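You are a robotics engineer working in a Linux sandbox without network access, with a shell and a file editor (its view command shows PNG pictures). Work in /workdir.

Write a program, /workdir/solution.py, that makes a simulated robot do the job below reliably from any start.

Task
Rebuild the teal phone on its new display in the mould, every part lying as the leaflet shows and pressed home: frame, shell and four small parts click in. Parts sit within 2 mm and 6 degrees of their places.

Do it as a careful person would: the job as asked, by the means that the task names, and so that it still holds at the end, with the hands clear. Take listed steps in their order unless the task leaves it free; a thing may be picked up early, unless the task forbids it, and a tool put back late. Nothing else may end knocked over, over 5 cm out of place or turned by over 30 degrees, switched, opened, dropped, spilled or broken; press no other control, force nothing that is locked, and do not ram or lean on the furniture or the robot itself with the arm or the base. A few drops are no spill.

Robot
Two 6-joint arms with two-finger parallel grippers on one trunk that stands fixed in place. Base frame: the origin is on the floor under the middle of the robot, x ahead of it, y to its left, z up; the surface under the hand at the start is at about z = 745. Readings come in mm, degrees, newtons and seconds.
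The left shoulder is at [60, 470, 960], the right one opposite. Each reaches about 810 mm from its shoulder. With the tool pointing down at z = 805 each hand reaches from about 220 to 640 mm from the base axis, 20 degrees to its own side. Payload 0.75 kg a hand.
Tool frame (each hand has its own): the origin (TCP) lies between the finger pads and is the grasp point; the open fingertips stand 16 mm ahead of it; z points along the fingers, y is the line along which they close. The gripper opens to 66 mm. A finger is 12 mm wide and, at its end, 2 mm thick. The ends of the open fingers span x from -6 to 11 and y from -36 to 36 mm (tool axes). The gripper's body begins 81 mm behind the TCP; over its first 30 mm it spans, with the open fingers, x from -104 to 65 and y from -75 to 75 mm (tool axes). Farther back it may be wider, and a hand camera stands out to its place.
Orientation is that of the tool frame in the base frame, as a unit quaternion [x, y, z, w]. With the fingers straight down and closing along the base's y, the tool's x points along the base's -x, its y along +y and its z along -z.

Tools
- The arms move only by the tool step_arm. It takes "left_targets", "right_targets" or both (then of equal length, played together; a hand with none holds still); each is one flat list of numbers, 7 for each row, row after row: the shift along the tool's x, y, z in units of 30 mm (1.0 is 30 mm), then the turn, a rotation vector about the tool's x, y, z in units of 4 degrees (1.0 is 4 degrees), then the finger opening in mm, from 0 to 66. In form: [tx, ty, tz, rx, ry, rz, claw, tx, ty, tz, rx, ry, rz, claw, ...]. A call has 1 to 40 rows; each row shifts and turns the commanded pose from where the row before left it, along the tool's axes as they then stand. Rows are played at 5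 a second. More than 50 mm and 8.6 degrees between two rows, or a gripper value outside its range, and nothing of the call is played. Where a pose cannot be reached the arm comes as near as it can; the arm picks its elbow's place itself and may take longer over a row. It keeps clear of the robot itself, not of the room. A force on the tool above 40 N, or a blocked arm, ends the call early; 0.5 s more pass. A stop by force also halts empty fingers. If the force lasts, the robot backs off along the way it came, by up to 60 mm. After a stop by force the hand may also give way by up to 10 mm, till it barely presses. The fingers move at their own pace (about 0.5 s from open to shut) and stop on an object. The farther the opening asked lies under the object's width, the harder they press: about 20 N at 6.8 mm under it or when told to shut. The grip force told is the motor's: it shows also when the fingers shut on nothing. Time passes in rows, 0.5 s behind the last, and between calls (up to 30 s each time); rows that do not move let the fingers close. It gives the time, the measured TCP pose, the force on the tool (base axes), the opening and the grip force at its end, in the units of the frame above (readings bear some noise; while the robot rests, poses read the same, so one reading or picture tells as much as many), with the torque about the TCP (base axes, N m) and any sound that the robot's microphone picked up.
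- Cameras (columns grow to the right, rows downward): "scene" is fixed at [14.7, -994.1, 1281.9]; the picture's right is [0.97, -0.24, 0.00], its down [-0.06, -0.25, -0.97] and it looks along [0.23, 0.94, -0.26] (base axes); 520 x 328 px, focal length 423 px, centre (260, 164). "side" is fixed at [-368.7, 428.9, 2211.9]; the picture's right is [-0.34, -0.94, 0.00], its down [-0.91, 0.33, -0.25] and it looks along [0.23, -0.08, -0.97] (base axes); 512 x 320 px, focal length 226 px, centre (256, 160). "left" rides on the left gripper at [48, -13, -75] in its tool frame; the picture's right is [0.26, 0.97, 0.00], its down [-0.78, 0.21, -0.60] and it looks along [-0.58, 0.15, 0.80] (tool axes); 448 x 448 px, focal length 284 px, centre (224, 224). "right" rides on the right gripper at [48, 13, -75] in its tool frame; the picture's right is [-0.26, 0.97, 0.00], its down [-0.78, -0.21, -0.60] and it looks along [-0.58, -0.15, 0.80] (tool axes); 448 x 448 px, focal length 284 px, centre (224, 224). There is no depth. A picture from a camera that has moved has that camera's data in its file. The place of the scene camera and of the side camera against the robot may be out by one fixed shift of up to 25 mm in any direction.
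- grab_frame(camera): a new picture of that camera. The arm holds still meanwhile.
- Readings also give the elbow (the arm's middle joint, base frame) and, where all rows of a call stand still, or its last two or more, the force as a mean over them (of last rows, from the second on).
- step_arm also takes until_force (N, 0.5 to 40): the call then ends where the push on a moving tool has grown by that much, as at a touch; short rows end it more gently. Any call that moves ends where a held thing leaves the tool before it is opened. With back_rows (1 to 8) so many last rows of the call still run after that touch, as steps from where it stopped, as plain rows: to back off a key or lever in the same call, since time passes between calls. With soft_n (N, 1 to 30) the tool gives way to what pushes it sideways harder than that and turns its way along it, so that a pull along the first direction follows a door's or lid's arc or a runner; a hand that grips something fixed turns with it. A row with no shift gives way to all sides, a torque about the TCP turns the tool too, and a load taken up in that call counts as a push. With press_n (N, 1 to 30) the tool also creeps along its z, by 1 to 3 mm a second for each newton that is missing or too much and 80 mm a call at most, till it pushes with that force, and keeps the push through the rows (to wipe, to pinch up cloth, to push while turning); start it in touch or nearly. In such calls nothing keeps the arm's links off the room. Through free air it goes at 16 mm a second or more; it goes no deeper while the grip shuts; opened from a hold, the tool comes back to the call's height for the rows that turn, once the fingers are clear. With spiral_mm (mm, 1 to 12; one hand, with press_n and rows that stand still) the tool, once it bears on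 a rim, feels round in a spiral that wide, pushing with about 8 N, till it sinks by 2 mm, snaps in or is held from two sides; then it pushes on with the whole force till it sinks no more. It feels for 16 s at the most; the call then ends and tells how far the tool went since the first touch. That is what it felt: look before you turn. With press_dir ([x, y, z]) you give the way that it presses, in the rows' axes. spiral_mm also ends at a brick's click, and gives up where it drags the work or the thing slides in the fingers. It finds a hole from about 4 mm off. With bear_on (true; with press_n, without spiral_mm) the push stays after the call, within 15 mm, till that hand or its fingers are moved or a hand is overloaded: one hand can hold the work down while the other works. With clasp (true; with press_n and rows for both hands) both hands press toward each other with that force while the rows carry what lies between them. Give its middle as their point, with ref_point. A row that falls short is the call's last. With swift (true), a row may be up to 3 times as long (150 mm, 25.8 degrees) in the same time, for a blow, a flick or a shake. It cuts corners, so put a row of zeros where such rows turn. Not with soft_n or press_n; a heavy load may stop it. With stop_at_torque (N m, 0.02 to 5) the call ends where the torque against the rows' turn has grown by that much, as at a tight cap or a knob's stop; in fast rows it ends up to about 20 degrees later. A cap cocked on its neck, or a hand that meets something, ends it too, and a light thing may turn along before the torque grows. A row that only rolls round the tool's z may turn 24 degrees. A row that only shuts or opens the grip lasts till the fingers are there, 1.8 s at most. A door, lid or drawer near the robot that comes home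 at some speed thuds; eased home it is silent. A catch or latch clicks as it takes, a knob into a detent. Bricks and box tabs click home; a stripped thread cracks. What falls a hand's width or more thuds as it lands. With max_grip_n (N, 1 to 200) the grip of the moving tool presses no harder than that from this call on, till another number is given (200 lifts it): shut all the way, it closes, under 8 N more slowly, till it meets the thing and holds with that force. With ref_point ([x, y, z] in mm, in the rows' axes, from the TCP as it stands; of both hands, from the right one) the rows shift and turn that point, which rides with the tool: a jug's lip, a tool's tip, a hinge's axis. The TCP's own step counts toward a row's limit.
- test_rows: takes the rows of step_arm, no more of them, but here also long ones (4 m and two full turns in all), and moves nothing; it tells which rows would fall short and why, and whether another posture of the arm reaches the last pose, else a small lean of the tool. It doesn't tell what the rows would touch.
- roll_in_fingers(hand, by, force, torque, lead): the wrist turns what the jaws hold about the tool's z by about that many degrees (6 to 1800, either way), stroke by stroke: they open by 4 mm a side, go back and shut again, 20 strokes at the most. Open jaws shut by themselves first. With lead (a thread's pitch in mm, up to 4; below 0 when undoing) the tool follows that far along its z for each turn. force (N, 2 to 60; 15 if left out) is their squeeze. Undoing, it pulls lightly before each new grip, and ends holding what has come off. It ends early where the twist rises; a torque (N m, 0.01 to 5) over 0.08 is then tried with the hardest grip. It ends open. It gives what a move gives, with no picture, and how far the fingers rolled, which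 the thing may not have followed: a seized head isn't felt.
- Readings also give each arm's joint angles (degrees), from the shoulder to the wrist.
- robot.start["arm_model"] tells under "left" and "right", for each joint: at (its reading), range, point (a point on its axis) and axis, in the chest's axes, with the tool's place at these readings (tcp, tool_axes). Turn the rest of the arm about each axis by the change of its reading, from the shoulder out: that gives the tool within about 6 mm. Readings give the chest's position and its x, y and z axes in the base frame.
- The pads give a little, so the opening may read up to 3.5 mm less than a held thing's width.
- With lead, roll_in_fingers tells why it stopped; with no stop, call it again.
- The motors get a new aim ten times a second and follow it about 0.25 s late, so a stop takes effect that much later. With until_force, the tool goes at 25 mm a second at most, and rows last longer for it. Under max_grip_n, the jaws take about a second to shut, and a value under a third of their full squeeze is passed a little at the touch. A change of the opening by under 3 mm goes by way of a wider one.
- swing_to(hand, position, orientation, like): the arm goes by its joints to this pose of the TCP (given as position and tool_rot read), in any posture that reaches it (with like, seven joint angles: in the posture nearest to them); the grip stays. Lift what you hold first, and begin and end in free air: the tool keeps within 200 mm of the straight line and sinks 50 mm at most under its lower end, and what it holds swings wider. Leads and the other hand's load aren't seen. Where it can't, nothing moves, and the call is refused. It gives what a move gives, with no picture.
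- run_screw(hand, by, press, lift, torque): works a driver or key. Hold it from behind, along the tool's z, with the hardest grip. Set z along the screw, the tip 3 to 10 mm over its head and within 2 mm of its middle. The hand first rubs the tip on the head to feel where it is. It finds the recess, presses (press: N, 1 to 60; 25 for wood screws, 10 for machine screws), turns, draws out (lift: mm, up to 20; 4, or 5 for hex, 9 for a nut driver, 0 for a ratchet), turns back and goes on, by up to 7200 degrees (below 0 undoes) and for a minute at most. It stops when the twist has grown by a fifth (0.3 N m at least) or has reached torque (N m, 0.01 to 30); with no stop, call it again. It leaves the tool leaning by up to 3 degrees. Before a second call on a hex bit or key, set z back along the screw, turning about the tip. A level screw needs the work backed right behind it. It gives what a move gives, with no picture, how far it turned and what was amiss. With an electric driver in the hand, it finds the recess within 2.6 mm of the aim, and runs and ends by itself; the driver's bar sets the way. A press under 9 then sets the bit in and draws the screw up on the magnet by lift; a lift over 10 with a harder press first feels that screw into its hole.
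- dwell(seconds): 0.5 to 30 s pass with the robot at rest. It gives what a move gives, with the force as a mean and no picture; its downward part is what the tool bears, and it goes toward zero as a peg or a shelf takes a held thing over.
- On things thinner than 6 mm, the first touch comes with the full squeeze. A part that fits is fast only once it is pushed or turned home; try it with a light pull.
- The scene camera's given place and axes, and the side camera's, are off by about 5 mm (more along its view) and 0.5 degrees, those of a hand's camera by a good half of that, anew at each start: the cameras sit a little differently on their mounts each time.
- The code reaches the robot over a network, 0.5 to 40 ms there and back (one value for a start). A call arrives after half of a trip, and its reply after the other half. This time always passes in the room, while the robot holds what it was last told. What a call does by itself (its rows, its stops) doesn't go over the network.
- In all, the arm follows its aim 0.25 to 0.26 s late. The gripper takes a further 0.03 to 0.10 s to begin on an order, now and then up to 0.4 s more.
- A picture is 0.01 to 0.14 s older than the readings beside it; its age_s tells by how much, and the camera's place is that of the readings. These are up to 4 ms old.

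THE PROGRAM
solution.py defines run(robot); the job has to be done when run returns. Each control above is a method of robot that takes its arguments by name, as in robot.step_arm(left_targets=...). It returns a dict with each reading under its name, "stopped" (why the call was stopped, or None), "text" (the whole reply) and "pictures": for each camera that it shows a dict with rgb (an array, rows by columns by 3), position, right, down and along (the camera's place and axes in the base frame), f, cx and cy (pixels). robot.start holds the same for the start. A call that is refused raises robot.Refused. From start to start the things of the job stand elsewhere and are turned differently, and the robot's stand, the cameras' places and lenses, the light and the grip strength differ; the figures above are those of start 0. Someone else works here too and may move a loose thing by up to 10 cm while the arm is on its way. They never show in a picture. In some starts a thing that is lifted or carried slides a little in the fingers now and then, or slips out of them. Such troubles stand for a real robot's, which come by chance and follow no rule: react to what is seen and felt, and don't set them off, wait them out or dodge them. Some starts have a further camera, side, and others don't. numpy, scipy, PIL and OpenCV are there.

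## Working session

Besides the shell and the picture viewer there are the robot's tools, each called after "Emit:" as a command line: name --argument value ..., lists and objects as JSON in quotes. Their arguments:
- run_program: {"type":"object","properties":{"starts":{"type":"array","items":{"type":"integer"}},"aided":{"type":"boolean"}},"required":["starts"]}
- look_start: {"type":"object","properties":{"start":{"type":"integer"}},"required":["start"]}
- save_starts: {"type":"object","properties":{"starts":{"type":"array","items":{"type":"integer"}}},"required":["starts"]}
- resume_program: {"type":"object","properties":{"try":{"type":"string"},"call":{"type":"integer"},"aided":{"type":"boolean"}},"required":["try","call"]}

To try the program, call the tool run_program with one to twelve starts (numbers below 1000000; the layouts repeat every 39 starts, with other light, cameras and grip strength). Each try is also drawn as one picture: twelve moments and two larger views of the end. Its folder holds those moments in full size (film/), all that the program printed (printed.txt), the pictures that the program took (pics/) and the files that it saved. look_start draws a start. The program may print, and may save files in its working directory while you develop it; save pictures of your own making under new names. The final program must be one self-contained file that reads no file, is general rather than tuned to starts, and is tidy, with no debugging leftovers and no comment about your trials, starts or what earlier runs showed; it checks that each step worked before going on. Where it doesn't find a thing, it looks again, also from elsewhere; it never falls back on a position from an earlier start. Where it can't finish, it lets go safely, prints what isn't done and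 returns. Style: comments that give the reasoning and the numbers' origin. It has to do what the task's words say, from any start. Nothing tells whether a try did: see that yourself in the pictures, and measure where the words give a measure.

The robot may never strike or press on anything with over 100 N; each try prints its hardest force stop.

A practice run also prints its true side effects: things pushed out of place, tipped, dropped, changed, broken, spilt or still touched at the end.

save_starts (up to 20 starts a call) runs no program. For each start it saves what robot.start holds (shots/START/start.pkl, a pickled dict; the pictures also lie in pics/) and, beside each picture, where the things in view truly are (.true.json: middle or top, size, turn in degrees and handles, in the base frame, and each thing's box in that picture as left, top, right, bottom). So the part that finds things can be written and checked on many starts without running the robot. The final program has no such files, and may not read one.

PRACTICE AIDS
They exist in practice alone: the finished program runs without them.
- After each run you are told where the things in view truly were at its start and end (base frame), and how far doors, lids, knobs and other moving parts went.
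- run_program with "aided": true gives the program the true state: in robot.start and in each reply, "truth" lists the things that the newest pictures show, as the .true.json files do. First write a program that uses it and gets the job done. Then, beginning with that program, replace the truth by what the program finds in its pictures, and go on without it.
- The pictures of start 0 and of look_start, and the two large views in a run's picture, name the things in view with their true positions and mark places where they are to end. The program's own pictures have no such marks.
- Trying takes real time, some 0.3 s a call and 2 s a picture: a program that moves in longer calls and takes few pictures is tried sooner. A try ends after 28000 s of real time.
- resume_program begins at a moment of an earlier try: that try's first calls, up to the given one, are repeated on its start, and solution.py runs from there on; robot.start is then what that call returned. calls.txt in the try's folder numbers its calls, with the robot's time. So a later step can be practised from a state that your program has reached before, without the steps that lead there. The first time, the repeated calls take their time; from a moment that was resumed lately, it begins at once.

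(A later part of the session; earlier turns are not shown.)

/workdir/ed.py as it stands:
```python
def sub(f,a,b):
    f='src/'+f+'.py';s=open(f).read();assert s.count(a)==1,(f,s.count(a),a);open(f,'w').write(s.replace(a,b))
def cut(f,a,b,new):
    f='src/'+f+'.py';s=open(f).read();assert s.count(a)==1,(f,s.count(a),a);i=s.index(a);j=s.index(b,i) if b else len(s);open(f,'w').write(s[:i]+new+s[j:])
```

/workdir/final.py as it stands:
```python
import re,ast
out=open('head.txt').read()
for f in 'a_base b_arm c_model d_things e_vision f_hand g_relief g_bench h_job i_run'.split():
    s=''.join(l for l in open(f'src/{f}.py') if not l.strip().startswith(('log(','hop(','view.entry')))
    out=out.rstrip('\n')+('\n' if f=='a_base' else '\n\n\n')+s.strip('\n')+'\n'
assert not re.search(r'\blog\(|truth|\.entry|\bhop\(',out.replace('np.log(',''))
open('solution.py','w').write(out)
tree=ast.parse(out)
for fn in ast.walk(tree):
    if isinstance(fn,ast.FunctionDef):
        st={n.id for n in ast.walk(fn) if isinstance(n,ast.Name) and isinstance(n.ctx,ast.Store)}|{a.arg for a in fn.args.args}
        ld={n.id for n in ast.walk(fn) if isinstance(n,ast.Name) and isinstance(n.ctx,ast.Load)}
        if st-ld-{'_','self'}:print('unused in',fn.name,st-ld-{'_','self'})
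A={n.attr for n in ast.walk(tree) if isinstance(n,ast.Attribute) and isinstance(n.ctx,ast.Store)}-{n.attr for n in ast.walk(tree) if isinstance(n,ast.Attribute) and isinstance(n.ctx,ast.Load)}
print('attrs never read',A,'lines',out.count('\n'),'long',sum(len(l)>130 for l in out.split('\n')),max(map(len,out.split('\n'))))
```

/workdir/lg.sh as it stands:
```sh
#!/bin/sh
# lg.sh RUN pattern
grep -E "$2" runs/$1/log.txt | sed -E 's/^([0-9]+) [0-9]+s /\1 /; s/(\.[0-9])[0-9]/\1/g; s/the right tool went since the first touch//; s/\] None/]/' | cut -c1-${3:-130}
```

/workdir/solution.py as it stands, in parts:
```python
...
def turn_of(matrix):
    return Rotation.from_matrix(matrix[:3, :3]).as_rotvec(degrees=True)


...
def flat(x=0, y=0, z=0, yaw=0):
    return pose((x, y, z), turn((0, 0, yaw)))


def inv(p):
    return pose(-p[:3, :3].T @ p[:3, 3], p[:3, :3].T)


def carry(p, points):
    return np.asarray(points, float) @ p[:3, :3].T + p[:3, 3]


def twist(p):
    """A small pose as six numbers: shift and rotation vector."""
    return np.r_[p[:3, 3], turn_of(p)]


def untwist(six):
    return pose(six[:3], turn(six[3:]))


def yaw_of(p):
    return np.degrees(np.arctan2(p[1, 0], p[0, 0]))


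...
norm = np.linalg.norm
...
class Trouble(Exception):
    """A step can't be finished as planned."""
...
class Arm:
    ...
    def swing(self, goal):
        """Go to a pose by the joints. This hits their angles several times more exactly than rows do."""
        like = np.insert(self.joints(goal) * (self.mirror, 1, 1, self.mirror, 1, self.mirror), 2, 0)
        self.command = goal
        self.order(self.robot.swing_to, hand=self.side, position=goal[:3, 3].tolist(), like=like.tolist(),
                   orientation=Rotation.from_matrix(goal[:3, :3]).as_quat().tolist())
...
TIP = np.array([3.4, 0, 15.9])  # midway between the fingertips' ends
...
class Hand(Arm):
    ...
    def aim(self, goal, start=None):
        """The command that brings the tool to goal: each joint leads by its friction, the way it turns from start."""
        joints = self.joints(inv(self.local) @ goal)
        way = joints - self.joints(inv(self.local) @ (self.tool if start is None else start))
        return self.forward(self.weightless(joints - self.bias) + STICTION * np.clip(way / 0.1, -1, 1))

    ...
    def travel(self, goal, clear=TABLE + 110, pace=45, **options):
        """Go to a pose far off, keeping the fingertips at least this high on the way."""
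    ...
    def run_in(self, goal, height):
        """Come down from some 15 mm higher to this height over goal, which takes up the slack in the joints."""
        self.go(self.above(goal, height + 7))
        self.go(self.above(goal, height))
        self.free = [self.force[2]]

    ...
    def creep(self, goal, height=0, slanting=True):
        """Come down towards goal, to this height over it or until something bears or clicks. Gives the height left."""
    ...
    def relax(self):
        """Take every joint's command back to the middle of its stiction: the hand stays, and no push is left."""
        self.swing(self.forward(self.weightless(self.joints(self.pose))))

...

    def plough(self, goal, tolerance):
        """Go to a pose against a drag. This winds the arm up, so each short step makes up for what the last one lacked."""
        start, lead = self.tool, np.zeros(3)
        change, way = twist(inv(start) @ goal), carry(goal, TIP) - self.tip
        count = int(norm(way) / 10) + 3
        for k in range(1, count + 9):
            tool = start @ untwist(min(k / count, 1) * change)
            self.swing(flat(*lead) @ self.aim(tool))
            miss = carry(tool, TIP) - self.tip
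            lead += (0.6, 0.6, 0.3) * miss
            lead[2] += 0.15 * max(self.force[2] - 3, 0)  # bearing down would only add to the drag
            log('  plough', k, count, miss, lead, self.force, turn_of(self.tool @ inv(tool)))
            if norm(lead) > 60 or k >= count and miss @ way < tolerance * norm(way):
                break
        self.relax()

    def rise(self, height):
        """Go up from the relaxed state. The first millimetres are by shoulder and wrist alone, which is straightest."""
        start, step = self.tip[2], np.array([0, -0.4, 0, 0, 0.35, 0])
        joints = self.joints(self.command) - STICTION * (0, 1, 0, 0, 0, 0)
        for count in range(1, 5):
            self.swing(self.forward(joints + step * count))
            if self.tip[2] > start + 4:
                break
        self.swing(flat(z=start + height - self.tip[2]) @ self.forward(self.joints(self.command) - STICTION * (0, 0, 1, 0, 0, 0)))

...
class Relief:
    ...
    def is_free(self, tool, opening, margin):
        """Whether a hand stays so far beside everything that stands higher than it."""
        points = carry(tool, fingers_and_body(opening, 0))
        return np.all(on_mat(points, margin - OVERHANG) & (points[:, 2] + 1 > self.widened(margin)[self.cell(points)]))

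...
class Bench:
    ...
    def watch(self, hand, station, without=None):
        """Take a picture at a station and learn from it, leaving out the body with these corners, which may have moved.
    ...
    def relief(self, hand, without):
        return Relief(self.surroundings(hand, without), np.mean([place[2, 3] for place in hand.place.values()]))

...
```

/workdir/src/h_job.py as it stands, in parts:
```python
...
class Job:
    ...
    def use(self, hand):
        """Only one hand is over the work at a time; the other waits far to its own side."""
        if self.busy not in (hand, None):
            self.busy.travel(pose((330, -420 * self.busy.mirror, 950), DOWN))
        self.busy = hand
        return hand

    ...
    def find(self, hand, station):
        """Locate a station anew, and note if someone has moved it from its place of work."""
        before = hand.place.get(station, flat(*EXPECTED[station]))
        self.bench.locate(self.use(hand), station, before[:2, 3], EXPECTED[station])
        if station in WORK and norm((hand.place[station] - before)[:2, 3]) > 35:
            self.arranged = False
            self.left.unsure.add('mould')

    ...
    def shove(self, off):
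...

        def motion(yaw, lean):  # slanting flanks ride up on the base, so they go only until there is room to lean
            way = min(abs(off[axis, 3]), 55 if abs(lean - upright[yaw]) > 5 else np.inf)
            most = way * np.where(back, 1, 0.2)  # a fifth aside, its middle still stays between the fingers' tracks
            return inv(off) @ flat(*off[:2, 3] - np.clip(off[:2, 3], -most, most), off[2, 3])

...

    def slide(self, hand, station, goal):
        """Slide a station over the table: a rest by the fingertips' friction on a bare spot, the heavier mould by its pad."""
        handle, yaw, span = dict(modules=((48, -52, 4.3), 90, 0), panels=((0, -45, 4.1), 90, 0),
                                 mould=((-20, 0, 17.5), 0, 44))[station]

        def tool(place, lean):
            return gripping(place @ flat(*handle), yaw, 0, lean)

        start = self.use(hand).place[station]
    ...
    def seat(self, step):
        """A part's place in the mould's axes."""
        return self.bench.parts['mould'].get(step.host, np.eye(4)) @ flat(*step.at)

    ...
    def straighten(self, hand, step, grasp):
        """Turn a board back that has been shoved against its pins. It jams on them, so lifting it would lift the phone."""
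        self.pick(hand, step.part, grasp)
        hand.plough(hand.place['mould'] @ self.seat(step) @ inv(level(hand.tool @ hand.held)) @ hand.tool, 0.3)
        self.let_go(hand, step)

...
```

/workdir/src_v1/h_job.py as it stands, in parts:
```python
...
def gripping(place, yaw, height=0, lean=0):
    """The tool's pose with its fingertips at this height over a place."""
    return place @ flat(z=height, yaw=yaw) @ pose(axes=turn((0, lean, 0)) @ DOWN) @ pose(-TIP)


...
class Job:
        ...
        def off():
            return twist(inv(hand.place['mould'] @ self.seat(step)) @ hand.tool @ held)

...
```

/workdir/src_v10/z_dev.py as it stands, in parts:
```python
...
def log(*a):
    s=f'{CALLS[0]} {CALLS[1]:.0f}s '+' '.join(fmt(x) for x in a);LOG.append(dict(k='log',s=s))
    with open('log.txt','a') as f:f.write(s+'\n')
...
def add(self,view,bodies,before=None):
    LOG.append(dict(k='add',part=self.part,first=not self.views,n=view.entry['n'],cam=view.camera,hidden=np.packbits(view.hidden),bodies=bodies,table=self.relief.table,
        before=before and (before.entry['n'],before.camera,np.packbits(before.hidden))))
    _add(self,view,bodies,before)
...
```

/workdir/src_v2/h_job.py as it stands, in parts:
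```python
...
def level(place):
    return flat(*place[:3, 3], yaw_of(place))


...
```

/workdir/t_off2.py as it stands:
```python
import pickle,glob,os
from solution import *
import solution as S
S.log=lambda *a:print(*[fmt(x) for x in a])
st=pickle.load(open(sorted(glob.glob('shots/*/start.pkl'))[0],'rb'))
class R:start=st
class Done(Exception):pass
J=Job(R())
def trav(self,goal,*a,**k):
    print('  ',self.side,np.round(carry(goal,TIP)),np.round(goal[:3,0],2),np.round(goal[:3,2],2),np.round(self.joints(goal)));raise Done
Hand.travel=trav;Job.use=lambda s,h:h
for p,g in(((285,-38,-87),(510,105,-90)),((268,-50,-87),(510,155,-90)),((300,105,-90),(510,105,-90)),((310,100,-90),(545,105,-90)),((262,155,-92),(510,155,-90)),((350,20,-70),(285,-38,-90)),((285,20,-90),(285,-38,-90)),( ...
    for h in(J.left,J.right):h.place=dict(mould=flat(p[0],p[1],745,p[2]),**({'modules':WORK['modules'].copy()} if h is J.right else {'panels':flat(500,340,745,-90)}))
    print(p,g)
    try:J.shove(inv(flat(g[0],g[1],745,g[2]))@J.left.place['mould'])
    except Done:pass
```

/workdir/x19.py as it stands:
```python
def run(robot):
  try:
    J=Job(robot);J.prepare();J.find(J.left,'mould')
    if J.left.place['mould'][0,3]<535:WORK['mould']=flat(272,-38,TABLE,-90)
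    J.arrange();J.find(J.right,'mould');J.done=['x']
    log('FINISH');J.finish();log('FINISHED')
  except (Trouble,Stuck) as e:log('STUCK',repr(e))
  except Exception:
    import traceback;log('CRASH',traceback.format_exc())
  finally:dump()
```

Emit:
run_program --starts '[1,26,35,29]' --aided true

```text
start 1: the program ran to its end; ended at 278 s after 268 calls; force stops 0; side effects: none; picture: runs/040_start1/film.png
truly, at the start (base frame, mm): small display middle [445.0, 420.0, 759.0], turned -94.0 degrees; earpiece middle [452.0, -80.0, 760.0], turned -66.0 degrees; selfie camera middle [470.0, -122.0, 760.0], turned -66.0 degrees; vibration motor middle [433.0, -37.0, 760.0], turned -66.0 degrees; main board middle [558.0, 11.0, 759.0], turned -66.0 degrees; charging board middle [581.0, -40.0, 760.0], turned -66.0 degrees; headphone jack middle [491.0, -169.0, 760.0], turned -66.0 degrees; slim battery middle [611.0, -108.0, 760.0], turned -66.0 degrees; mid frame middle [535.0, 414.0, 760.0], turned -94.0 degrees; main camera middle [484.0, -15.0, 760.0], turned -66.0 degrees; shield lid middle [505.0, -62.0, 759.0], turned -66.0 degrees; loudspeaker middle [527.0, -112.0, 760.0], turned -66.0 degrees; teal phone shell middle [625.0, 407.0, 762.0], turned -94.0 degrees; camera glass middle [548.0, -159.0, 759.0], turned -66.0 degrees; module rest middle [536.0, -77.0, 751.0], turned -66.0 degrees; display mould middle [560.0, 205.0, 758.0], turned -90.0 degrees
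truly, at the end (base frame, mm): small display middle [445.0, 420.0, 759.0], turned -94.0 degrees; main board middle [566.0, -11.0, 759.0], turned -73.0 degrees; slim battery middle [604.0, -135.0, 760.0], turned -73.0 degrees; mid frame middle [535.0, 414.0, 760.0], turned -94.0 degrees; teal phone shell middle [625.0, 407.0, 762.0], turned -94.0 degrees; panel rest middle [535.0, 414.0, 751.0], turned -94.0 degrees; display mould middle [563.0, 206.0, 758.0], turned -91.0 degrees; module rest middle [533.0, -96.0, 751.0], turned -73.0 degrees; red phone middle [700.0, -575.0, 785.0], turned -90.0 degrees

start 26: the program ran to its end; ended at 231 s after 231 calls; force stops 0; side effects: none; picture: runs/040_start26/film.png
truly, at the start (base frame, mm): small display middle [418.0, 362.0, 759.0], turned -67.0 degrees; earpiece middle [415.0, -91.0, 760.0], turned -68.0 degrees; selfie camera middle [432.0, -134.0, 760.0], turned -68.0 degrees; vibration motor middle [398.0, -49.0, 760.0], turned -68.0 degrees; main board middle [524.0, -4.0, 759.0], turned -68.0 degrees; charging board middle [545.0, -56.0, 760.0], turned -68.0 degrees; slim battery middle [573.0, -124.0, 760.0], turned -68.0 degrees; mid frame middle [500.0, 397.0, 760.0], turned -67.0 degrees; main camera middle [450.0, -28.0, 760.0], turned -68.0 degrees; shield lid middle [469.0, -76.0, 759.0], turned -68.0 degrees; loudspeaker middle [490.0, -126.0, 760.0], turned -68.0 degrees; teal phone shell middle [583.0, 433.0, 762.0], turned -67.0 degrees; camera glass middle [509.0, -174.0, 759.0], turned -68.0 degrees; panel rest middle [500.0, 397.0, 751.0], turned -67.0 degrees; module rest middle [499.0, -92.0, 751.0], turned -68.0 degrees; display mould middle [610.0, 155.0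, 758.0], turned -90.0 degrees
truly, at the end (base frame, mm): small display middle [418.0, 362.0, 759.0], turned -67.0 degrees; main board middle [548.0, -20.0, 759.0], turned -76.0 degrees; slim battery middle [580.0, -146.0, 760.0], turned -76.0 degrees; mid frame middle [500.0, 397.0, 760.0], turned -67.0 degrees; shield lid middle [484.0, -83.0, 759.0], turned -76.0 degrees; teal phone shell middle [583.0, 433.0, 762.0], turned -67.0 degrees; panel rest middle [500.0, 397.0, 751.0], turned -67.0 degrees; display mould middle [596.0, 159.0, 758.0], turned -91.0 degrees; module rest middle [511.0, -103.0, 751.0], turned -76.0 degrees

start 35: the program ran to its end; ended at 160 s after 149 calls; force stops 0; side effects: none; picture: runs/040_start35/film.png
truly, at the start (base frame, mm): small display middle [465.0, 351.0, 759.0], turned -94.0 degrees; earpiece middle [429.0, -131.0, 760.0], turned -103.0 degrees; selfie camera middle [418.0, -176.0, 760.0], turned -103.0 degrees; vibration motor middle [439.0, -86.0, 760.0], turned -103.0 degrees; main board middle [568.0, -122.0, 759.0], turned -103.0 degrees; charging board middle [556.0, -177.0, 760.0], turned -103.0 degrees; headphone jack middle [407.0, -227.0, 760.0], turned -103.0 degrees; slim battery middle [539.0, -249.0, 760.0], turned -103.0 degrees; mid frame middle [555.0, 345.0, 760.0], turned -94.0 degrees; main camera middle [494.0, -99.0, 760.0], turned -103.0 degrees; shield lid middle [482.0, -150.0, 759.0], turned -103.0 degrees; loudspeaker middle [470.0, -202.0, 760.0], turned -103.0 degrees; teal phone shell middle [645.0, 339.0, 762.0], turned -94.0 degrees; camera glass middle [458.0, -253.0, 759.0], turned -103.0 degrees; display mould middle [510.0, 105.0, 758.0],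 turned -90.0 degrees; module rest middle [498.0, -180.0, 751.0], turned -103.0 degrees
truly, at the end (base frame, mm): small display middle [465.0, 351.0, 759.0], turned -94.0 degrees; earpiece middle [427.0, -135.0, 760.0], turned -101.0 degrees; selfie camera middle [418.0, -180.0, 760.0], turned -101.0 degrees; vibration motor middle [436.0, -90.0, 760.0], turned -101.0 degrees; main board middle [566.0, -121.0, 759.0], turned -101.0 degrees; charging board middle [555.0, -176.0, 760.0], turned -101.0 degrees; headphone jack middle [408.0, -231.0, 760.0], turned -101.0 degrees; slim battery middle [541.0, -249.0, 760.0], turned -101.0 degrees; mid frame middle [555.0, 345.0, 760.0], turned -94.0 degrees; main camera middle [491.0, -100.0, 760.0], turned -101.0 degrees; shield lid middle [481.0, -151.0, 759.0], turned -101.0 degrees; loudspeaker middle [470.0, -204.0, 760.0], turned -101.0 degrees; teal phone shell middle [645.0, 339.0, 762.0], turned -94.0 degrees; camera glass middle [460.0, -255.0, 759.0], turned -101.0 degrees; panel rest middle [555.0, 345.0, 751.0], turned -94.0 degrees; module rest middle [497.0, -181.0, 751.0], turned -101.0 degrees
Not done: the mould is not back at its place.

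start 29: the program ran to its end; ended at 213 s after 212 calls; force stops 0; side effects: none; picture: runs/040_start29/film.png
truly, at the start (base frame, mm): small display middle [343.0, 434.0, 759.0], turned -106.0 degrees; earpiece middle [393.0, -98.0, 760.0], turned -76.0 degrees; selfie camera middle [405.0, -143.0, 760.0], turned -76.0 degrees; vibration motor middle [382.0, -54.0, 760.0], turned -76.0 degrees; main board middle [513.0, -26.0, 759.0], turned -76.0 degrees; charging board middle [527.0, -80.0, 760.0], turned -76.0 degrees; headphone jack middle [418.0, -193.0, 760.0], turned -76.0 degrees; slim battery middle [545.0, -152.0, 760.0], turned -76.0 degrees; mid frame middle [429.0, 409.0, 760.0], turned -106.0 degrees; main camera middle [436.0, -40.0, 760.0], turned -76.0 degrees; shield lid middle [449.0, -90.0, 759.0], turned -76.0 degrees; loudspeaker middle [462.0, -142.0, 760.0], turned -76.0 degrees; teal phone shell middle [516.0, 384.0, 762.0], turned -106.0 degrees; module rest middle [477.0, -110.0, 751.0], turned -76.0 degrees; display mould middle [510.0, 155.0, 758.0], turned -90.0 degrees; panel rest middle [429.0, 409.0, 751.0], turned -106.0 degrees
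truly, at the end (base frame, mm): small display middle [343.0, 434.0, 759.0], turned -106.0 degrees; main board middle [524.0, -33.0, 759.0], turned -78.0 degrees; charging board middle [536.0, -88.0, 760.0], turned -78.0 degrees; slim battery middle [551.0, -161.0, 760.0], turned -78.0 degrees; mid frame middle [429.0, 409.0, 760.0], turned -106.0 degrees; shield lid middle [457.0, -94.0, 759.0], turned -78.0 degrees; loudspeaker middle [469.0, -147.0, 760.0], turned -78.0 degrees; teal phone shell middle [516.0, 384.0, 762.0], turned -106.0 degrees; panel rest middle [429.0, 409.0, 751.0], turned -106.0 degrees; display mould middle [512.0, 156.0, 758.0], turned -91.0 degrees; module rest middle [484.0, -115.0, 751.0], turned -78.0 degrees; red phone middle [650.0, -625.0, 785.0], turned -90.0 degrees
```

```bash
cd /workdir; for s in 1 26 35 29; do echo == $s; ./lg.sh 040_start$s "shove|SHOVE|now m|TROUBLE|CRASH|STUCK|FINISH" 120; grep plough runs/040_start$s/log.txt | tr -d '[]' | awk '{if($14>m)m=$14; if($8<z)z=$8} END{print "maxFz",m,"dz",z}'; cat runs/040_start$s/printed.txt; done
```

```text
== 1
49 now modules [441.6 -268.5 745.4] -85.5 [0.0 0.1 -0.3 0.4 -2.4 0.7]
83 now mould [291.8 -33.1 745.9] -86.4 [0.0 -0.2 0.3 -1.8 2.3 -3.2]
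88 FINISH
97 shove right (np.float64(0.0), 0) 25.0 [236.1 -252.0] 4.8 -0.1
130 shove right (np.float64(0.0), 0) 25.0 [179.3 -247.5] -0.1 -0.2
157 shove left (np.float64(0.0), 5) 27.5 [124.0 -243.1] -0.1 0.2
190 shove left (np.float64(90.0), -5) 22.5 [-3.8 -227.8] -0.0 -0.7
216 shove left (np.float64(-90.0), 10) 30.0 [-5.0 -172.5] -1.3 0.0
267 now modules [542.0 -94.6 744.8] -72.9 [0.0 0.0 -0.1 0.3 -2.5 0.7]
268 FINISHED
maxFz 12.7 dz -3.78
== 26
49 now modules [433.4 -262.6 744.9] -78.4 [0.0 -0.0 -0.0 1.6 0.2 1.3]
83 now mould [290.7 -41.8 743.5] -84.7 [0.0 -0.0 0.4 2.3 0.8 -5.0]
88 FINISH
97 shove right (np.float64(0.0), 10) 30.0 [211.9 -302.9] 4.8 -0.2
144 shove left (np.float64(90.0), 15) 12.5 [-1.0 -302.3] 0.4 0.0
171 shove left (np.float64(90.0), -20) 30.0 [-1.2 -242.1] -1.4 -0.5
230 now modules [507.2 -97.8 745.3] -75.3 [0.0 -0.0 -0.0 1.6 0.2 1.3]
231 FINISHED
maxFz 13.8 dz -5.28
== 35
49 now modules [442.1 -278.9 747.8] -90.2 [0.0 0.2 -0.6 -5.8 1.2 -3.5]
82 now mould [266.1 -42.4 745.9] -88.3 [0.0 0.2 -0.6 4.1 1.0 -0.0]
87 FINISH
96 shove right (np.float64(0.0), 10) 30.0 [160.5 -252.6] 1.4 -0.6
125 NO SHOVE [-0.4 -248.7]
125 NO SHOVE [-0.4 -248.7]
125 NO SHOVE [-0.4 -248.7]
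125 NO SHOVE [-0.4 -248.7]
125 NO SHOVE [-0.4 -248.7]
148 now modules [505.4 -199.4 745.5] -103.3 [0.0 0.4 -0.5 -5.7 0.7 -2.8]
149 FINISHED
maxFz 6.20 dz -0.54
Not done: the mould is not back at its place.
== 29
49 now modules [437.9 -262.8 744.9] -82.2 [0.0 -0.0 0.0 -1.3 0.0 2.3]
80 now mould [269.8 -43.2 743.8] -89.0 [0.0 0.1 -0.7 0.7 2.0 0.7]
85 FINISH
93 shove right (np.float64(0.0), 10) 30.0 [199.9 -238.3] 0.5 0.3
135 shove left (np.float64(90.0), 20) 10.0 [-1.3 -225.6] -4.6 -0.3
162 shove left (np.float64(90.0), -20) 30.0 [-5.0 -144.6] -1.4 0.3
211 now modules [486.4 -120.4 745.4] -78.8 [0.0 0.0 -0.0 -1.4 0.1 2.3]
212 FINISHED
maxFz 24.2 dz -9.08
```

```bash
cd /workdir && cat > e13.py <<'E'
from ed import *
cut('h_job','        def motion(yaw, lean):','    def slide(self','''        def track(longest):  # the mould goes the way that it faces, so it is steered aside, by some 15 degrees at most
            way = min(abs(off[axis, 3]), longest)
            most = np.where(back, way, max(way - 40, 0) / 4)
            shift = -np.clip(off[:2, 3], -most, most)
            heading = np.degrees(np.arctan((back[1] * shift[0] - back[0] * shift[1]) / (0.8 * way)))
            return [inv(off) @ flat(*off[:2, 3] + share * shift, off[2, 3], heading * (share < 1)) for share in (0.2, 0.8, 1)]

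        def tools(hand, yaw, lean, longest):  # the fingers' flanks meet the base when their tips' middle is 6 mm from it
            return [gripping(hand.place['mould'] @ place @ flat(*edge + gap * back), yaw, 6, lean)
                    for place, gap in zip([np.eye(4)] + track(longest), (16, 6, 6, 6))]

        def merit(plan):  # slanting flanks ride up on the base, so they go only until there is room to lean
            (hand, yaw, lean, longest), stops = plan, tools(*plan)
            spare, slant = min(30, *map(hand.spare, stops)), abs(lean - upright[yaw])
            fit = spare > 8 and (slant <= 5 or longest < 60) and reliefs[hand].is_free(stops[0], 66, 2)
            return spare - slant / 2 + longest / 20 if fit else -np.inf

        reliefs = {hand: self.bench.relief(hand, None) for hand in (self.left, self.right)}
        plan = max(product(reliefs, upright, range(-20, 21, 5), (55, 160, 320)), key=merit)
        if merit(plan) == -np.inf:
            log('NO SHOVE', off[:2, 3])
            return
        hand = self.use(plan[0])
        if 'mould' in hand.unsure:
            self.find(hand, 'mould')
        hand.grip = 66
        hand.travel(flat(z=50) @ tools(*plan)[0])
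        self.bench.watch(hand, 'mould')
        start, *stops = tools(*plan)
        hand.run_in(start, 14)
        left = hand.creep(start)
        log('shove', hand.side, plan[1:], merit(plan), off[:2, 3], yaw_of(off), left)
        for either in reliefs:
            either.unsure.add('mould')
        if left > 2:
            raise Trouble('something is in the way beside the mould')
        hand.plough(stops, 2)
        hand.rise(50)
        for either in reliefs:
            either.place['mould'] = either.place['mould'] @ track(plan[-1])[-1]

''')
cut('f_hand','    def plough(self','    def rise(self','''    def plough(self, stops, tolerance):
        """Go through poses against a drag. This winds the arm up, so each short step makes up for what the last one lacked."""
        tools, lead = [], np.zeros(3)
        for start, stop in zip([self.tool] + stops, stops):
            way = carry(stop, TIP) - carry(start, TIP)
            tools += [start @ untwist(k * twist(inv(start) @ stop)) for k in np.linspace(0, 1, int(norm(way) / 10) + 3)[1:]]
        for k, tool in enumerate(tools + tools[-1:] * 10, 1):
            self.swing(flat(*lead) @ self.aim(tool))
            miss = carry(tool, TIP) - self.tip
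            lead += (0.6, 0.6, 0.3) * miss
            lead[2] += 0.15 * max(self.force[2] - 3, 0)  # bearing down would only add to the drag
            log('  plough', k, len(tools), miss, lead, self.force, turn_of(self.tool @ inv(tool)))
            if norm(self.force) > 28 or k >= len(tools) and miss @ way < tolerance * norm(way):
                break
        self.relax()

''')
sub('h_job',"hand.plough(hand.place['mould'] @ self.seat(step) @ inv(level(hand.tool @ hand.held)) @ hand.tool, 0.3)","hand.plough([hand.place['mould'] @ self.seat(step) @ inv(level(hand.tool @ hand.held)) @ hand.tool], 0.3)")
E
python3 e13.py && ./mk.sh src/h_job.py src/z_dev.py x19.py && python3 t_off2.py && grep -c "def slide\|def rise" solution.py
```

```text
(285, -38, -87) (510, 105, -90)
   right [ 290. -142.  801.] [-0.05  0.98  0.17] [-0.01  0.17 -0.98] [ 51.  19. 115.  11.  39. 130.]
(268, -50, -87) (510, 155, -90)
   right [ 273. -154.  801.] [ 0.05 -0.94 -0.34] [-0.02  0.34 -0.94] [ 49.  15. 125.  30.  29. -69.]
(300, 105, -90) (510, 105, -90)
   left [231. 105. 801.] [-1.    0.    0.09] [-0.09  0.   -1.  ] [-62.  25. 104.  -6.  53. -59.]
(310, 100, -90) (545, 105, -90)
   left [241. 100. 801.] [-1.  0. -0.] [ 0.  0. -1.] [-64.  25. 104.   0.  51. -64.]
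(262, 155, -92) (510, 155, -90)
NO SHOVE [-0.00 -248.0]
(350, 20, -70) (285, -38, -90)
   left [415.  44. 801.] [-0.93 -0.34  0.17] [-0.16 -0.06 -0.98] [-46.  54.  50.  -9.  80. -64.]
(285, 20, -90) (285, -38, -90)
   left [285. 124. 801.] [ 0.   -0.98  0.17] [ 0.   -0.17 -0.98] [ -54.   21.  113.   -9.   39. -137.]
(500, 80, -90) (510, 105, -90)
NO SHOVE [25.0 -10.0]
3
```

Emit:
run_program --starts '[1,26,35,29]' --aided true

```text
start 1: the program ran to its end; ended at 228 s after 225 calls; force stops 0; side effects: none; picture: runs/041_start1/film.png
truly, at the start (base frame, mm): small display middle [445.0, 420.0, 759.0], turned -94.0 degrees; earpiece middle [452.0, -80.0, 760.0], turned -66.0 degrees; selfie camera middle [470.0, -122.0, 760.0], turned -66.0 degrees; vibration motor middle [433.0, -37.0, 760.0], turned -66.0 degrees; main board middle [558.0, 11.0, 759.0], turned -66.0 degrees; charging board middle [581.0, -40.0, 760.0], turned -66.0 degrees; headphone jack middle [491.0, -169.0, 760.0], turned -66.0 degrees; slim battery middle [611.0, -108.0, 760.0], turned -66.0 degrees; mid frame middle [535.0, 414.0, 760.0], turned -94.0 degrees; main camera middle [484.0, -15.0, 760.0], turned -66.0 degrees; shield lid middle [505.0, -62.0, 759.0], turned -66.0 degrees; loudspeaker middle [527.0, -112.0, 760.0], turned -66.0 degrees; teal phone shell middle [625.0, 407.0, 762.0], turned -94.0 degrees; camera glass middle [548.0, -159.0, 759.0], turned -66.0 degrees; module rest middle [536.0, -77.0, 751.0], turned -66.0 degrees; display mould middle [560.0, 205.0, 758.0], turned -90.0 degrees
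truly, at the end (base frame, mm): small display middle [445.0, 420.0, 759.0], turned -94.0 degrees; main board middle [565.0, -13.0, 759.0], turned -73.0 degrees; slim battery middle [602.0, -138.0, 760.0], turned -73.0 degrees; mid frame middle [535.0, 414.0, 760.0], turned -94.0 degrees; teal phone shell middle [625.0, 407.0, 762.0], turned -94.0 degrees; panel rest middle [535.0, 414.0, 751.0], turned -94.0 degrees; display mould middle [559.0, 201.0, 758.0], turned -91.0 degrees; module rest middle [532.0, -98.0, 751.0], turned -73.0 degrees; red phone middle [700.0, -575.0, 785.0], turned -90.0 degrees

start 26: the program ran to its end; ended at 211 s after 206 calls; force stops 0; side effects: none; picture: runs/041_start26/film.png
truly, at the start (base frame, mm): small display middle [418.0, 362.0, 759.0], turned -67.0 degrees; earpiece middle [415.0, -91.0, 760.0], turned -68.0 degrees; selfie camera middle [432.0, -134.0, 760.0], turned -68.0 degrees; vibration motor middle [398.0, -49.0, 760.0], turned -68.0 degrees; main board middle [524.0, -4.0, 759.0], turned -68.0 degrees; charging board middle [545.0, -56.0, 760.0], turned -68.0 degrees; slim battery middle [573.0, -124.0, 760.0], turned -68.0 degrees; mid frame middle [500.0, 397.0, 760.0], turned -67.0 degrees; main camera middle [450.0, -28.0, 760.0], turned -68.0 degrees; shield lid middle [469.0, -76.0, 759.0], turned -68.0 degrees; loudspeaker middle [490.0, -126.0, 760.0], turned -68.0 degrees; teal phone shell middle [583.0, 433.0, 762.0], turned -67.0 degrees; camera glass middle [509.0, -174.0, 759.0], turned -68.0 degrees; panel rest middle [500.0, 397.0, 751.0], turned -67.0 degrees; module rest middle [499.0, -92.0, 751.0], turned -68.0 degrees; display mould middle [610.0, 155.0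, 758.0], turned -90.0 degrees
truly, at the end (base frame, mm): small display middle [418.0, 362.0, 759.0], turned -67.0 degrees; main board middle [556.0, -27.0, 759.0], turned -81.0 degrees; slim battery middle [577.0, -155.0, 760.0], turned -81.0 degrees; mid frame middle [500.0, 397.0, 760.0], turned -67.0 degrees; shield lid middle [487.0, -85.0, 759.0], turned -81.0 degrees; teal phone shell middle [583.0, 433.0, 762.0], turned -67.0 degrees; panel rest middle [500.0, 397.0, 751.0], turned -67.0 degrees; display mould middle [595.0, 160.0, 758.0], turned -91.0 degrees; module rest middle [513.0, -107.0, 751.0], turned -81.0 degrees

start 35: the program ran to its end; ended at 214 s after 214 calls; force stops 0; side effects: none; picture: runs/041_start35/film.png
truly, at the start (base frame, mm): small display middle [465.0, 351.0, 759.0], turned -94.0 degrees; earpiece middle [429.0, -131.0, 760.0], turned -103.0 degrees; selfie camera middle [418.0, -176.0, 760.0], turned -103.0 degrees; vibration motor middle [439.0, -86.0, 760.0], turned -103.0 degrees; main board middle [568.0, -122.0, 759.0], turned -103.0 degrees; charging board middle [556.0, -177.0, 760.0], turned -103.0 degrees; headphone jack middle [407.0, -227.0, 760.0], turned -103.0 degrees; slim battery middle [539.0, -249.0, 760.0], turned -103.0 degrees; mid frame middle [555.0, 345.0, 760.0], turned -94.0 degrees; main camera middle [494.0, -99.0, 760.0], turned -103.0 degrees; shield lid middle [482.0, -150.0, 759.0], turned -103.0 degrees; loudspeaker middle [470.0, -202.0, 760.0], turned -103.0 degrees; teal phone shell middle [645.0, 339.0, 762.0], turned -94.0 degrees; camera glass middle [458.0, -253.0, 759.0], turned -103.0 degrees; display mould middle [510.0, 105.0, 758.0],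 turned -90.0 degrees; module rest middle [498.0, -180.0, 751.0], turned -103.0 degrees
truly, at the end (base frame, mm): small display middle [465.0, 351.0, 759.0], turned -94.0 degrees; main board middle [567.0, -124.0, 759.0], turned -102.0 degrees; charging board middle [555.0, -178.0, 760.0], turned -102.0 degrees; headphone jack middle [407.0, -231.0, 760.0], turned -102.0 degrees; slim battery middle [540.0, -251.0, 760.0], turned -102.0 degrees; mid frame middle [555.0, 345.0, 760.0], turned -94.0 degrees; shield lid middle [481.0, -152.0, 759.0], turned -102.0 degrees; loudspeaker middle [470.0, -205.0, 760.0], turned -102.0 degrees; teal phone shell middle [645.0, 339.0, 762.0], turned -94.0 degrees; panel rest middle [555.0, 345.0, 751.0], turned -94.0 degrees; module rest middle [497.0, -183.0, 751.0], turned -102.0 degrees; display mould middle [511.0, 103.0, 758.0], turned -91.0 degrees; red phone middle [650.0, -675.0, 785.0], turned -90.0 degrees

start 29: the program ran to its end; ended at 221 s after 218 calls; force stops 0; side effects: none; picture: runs/041_start29/film.png
truly, at the start (base frame, mm): small display middle [343.0, 434.0, 759.0], turned -106.0 degrees; earpiece middle [393.0, -98.0, 760.0], turned -76.0 degrees; selfie camera middle [405.0, -143.0, 760.0], turned -76.0 degrees; vibration motor middle [382.0, -54.0, 760.0], turned -76.0 degrees; main board middle [513.0, -26.0, 759.0], turned -76.0 degrees; charging board middle [527.0, -80.0, 760.0], turned -76.0 degrees; headphone jack middle [418.0, -193.0, 760.0], turned -76.0 degrees; slim battery middle [545.0, -152.0, 760.0], turned -76.0 degrees; mid frame middle [429.0, 409.0, 760.0], turned -106.0 degrees; main camera middle [436.0, -40.0, 760.0], turned -76.0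 degrees; shield lid middle [449.0, -90.0, 759.0], turned -76.0 degrees; loudspeaker middle [462.0, -142.0, 760.0], turned -76.0 degrees; teal phone shell middle [516.0, 384.0, 762.0], turned -106.0 degrees; module rest middle [477.0, -110.0, 751.0], turned -76.0 degrees; display mould middle [510.0, 155.0, 758.0], turned -90.0 degrees; panel rest middle [429.0, 409.0, 751.0], turned -106.0 degrees
truly, at the end (base frame, mm): small display middle [343.0, 434.0, 759.0], turned -106.0 degrees; main board middle [531.0, -37.0, 759.0], turned -81.0 degrees; charging board middle [540.0, -93.0, 760.0], turned -81.0 degrees; slim battery middle [552.0, -166.0, 760.0], turned -81.0 degrees; mid frame middle [429.0, 409.0, 760.0], turned -106.0 degrees; shield lid middle [461.0, -96.0, 759.0], turned -81.0 degrees; loudspeaker middle [470.0, -149.0, 760.0], turned -81.0 degrees; teal phone shell middle [516.0, 384.0, 762.0], turned -106.0 degrees; panel rest middle [429.0, 409.0, 751.0], turned -106.0 degrees; display mould middle [509.0, 152.0, 758.0], turned -91.0 degrees; module rest middle [487.0, -118.0, 751.0], turned -81.0 degrees; red phone middle [650.0, -625.0, 785.0], turned -90.0 degrees
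```

```bash
cd /workdir; for s in 1 26 35 29; do echo == $s; ./lg.sh 041_start$s "shove|SHOVE|now mou|TROUBLE|CRASH|STUCK|FINISH" 120; grep plough runs/041_start$s/log.txt | tr -d '[]' | awk '{if($14>m)m=$14; if($8<z)z=$8} END{print "maxFz",m,"dz",z}'; cat runs/041_start$s/printed.txt; done
```

```text
== 1
81 now mould [286.2 -36.9 745.3] -88.4 [0.0 -0.1 0.2 -1.9 2.3 -3.3]
86 FINISH
95 shove right (np.float64(0.0), 10, 160) 38.0 [240.3 -257.0] 2.8 -0.3
137 shove left (np.float64(0.0), 10, 320) 46.0 [80.0 -226.3] -3.0 0.2
168 shove left (np.float64(90.0), -15, 320) 43.5 [-3.0 -214.9] -2.5 -0.4
225 FINISHED
maxFz 7.40 dz -3.81
== 26
82 now mould [296.5 -40.7 743.8] -83.8 [0.0 -0.1 0.5 2.2 0.8 -4.9]
87 FINISH
96 shove right (np.float64(0.0), 10, 320) 46.0 [210.6 -297.2] 5.7 0.2
142 shove left (np.float64(90.0), -15, 320) 43.5 [-0.2 -257.4] -1.8 0.1
206 FINISHED
maxFz 10.9 dz -1.75
== 35
78 now mould [277.2 -37.5 745.8] -88.2 [0.0 0.3 -0.6 4.1 0.9 -0.5]
83 FINISH
92 shove right (np.float64(0.0), 10, 320) 46.0 [153.9 -242.8] 1.2 0.3
132 shove left (np.float64(90.0), 5, 55) 20.2 [-1.4 -214.0] -3.0 0.1
160 shove left (np.float64(90.0), -20, 320) 46.0 [-5.8 -157.4] -1.6 0.1
214 FINISHED
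maxFz 15.3 dz -3.62
== 29
80 now mould [282.2 -35.4 744.3] -87.9 [0.0 0.2 -0.7 0.7 2.0 0.9]
85 FINISH
94 shove right (np.float64(0.0), 10, 320) 46.0 [192.6 -225.1] 1.8 -0.6
138 shove left (np.float64(90.0), -5, 55) 25.2 [-1.0 -185.0] -2.4 -0.3
168 shove left (np.float64(-90.0), 10, 320) 46.0 [-0.5 -131.9] -2.3 -0.5
218 FINISHED
maxFz 19.0 dz -3.62
```

```bash
cd /workdir && cp -r src src_v11 && python3 final.py && python3 chk.py; cp solution.py final_v2.py; wc solution.py; grep -n "log(\|truth\|pickle\|open(" solution.py; timeout 200 python3 t_off.py | tail -5; cat head.txt
```

```text
attrs never read set() lines 2065 long 0 130
attrs {'CORNER', '_replace', 'SIZE'}
unused ['run']
  2065  14657 115630 solution.py
1009:    logs = 2 * np.log(image)
1075:            new_edges = known * np.log((contours(now) + 0.01) / (cv2.dilate(contours(then), np.ones((3, 3))) + 0.01))
1080:        odds = np.log(fitting / other).clip(-3, 4)
1082:        odds += self.stress[:, None, None] * np.log(fitting / fitting[self.plain]).clip(-3, 3)
1083:        odds = np.r_[[2 * np.maximum(new_edges, -0.3), -2 * np.log(np.maximum(contours(now) / 0.04, 1))], odds, [promise]]
speaker pick pick pick pick pick pick pick pick pick pick pick pick pick pick (np.float64(0.0), np.float64(0.0)) True
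jack pick pick pick pick pick pick pick pick pick pick pick pick pick pick (np.float64(0.0), np.float64(0.0)) True
batt pick pick pick pick pick pick pick pick pick pick pick pick pick pick (np.float64(0.0), np.float64(0.0)) True
shell pick pick pick travel pick pick pick pick travel travel travel travel pick travel (np.float64(0.0), np.float64(0.0)) True
glass pick pick pick pick pick travel pick pick travel pick pick pick pick pick (np.float64(0.0), np.float64(0.0)) True
"""Rebuild the teal phone on its new display in the mould.

The arms' readings are off by millimetres and degrees, and the parts' pockets leave about half a millimetre of play.
So every approach is guided by the hand's own camera: drawings of the mould, the rests and the parts are fitted to the
edges in its pictures, which tells both where they are and how far off the readings are.

The mould and the module rest are slid to where the hands reach them well, and back at the end. The left hand fits the
three panels and the right hand the rest, in the leaflet's order. Each part is measured in its place, and each clip is
listened for, before the next is fetched. A part that isn't home is pressed, nudged or set in anew; one that has slipped
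is searched for, turned face up if need be, and picked up again.

Lengths are in mm, angles in degrees, forces in newtons and times in seconds.
"""
```

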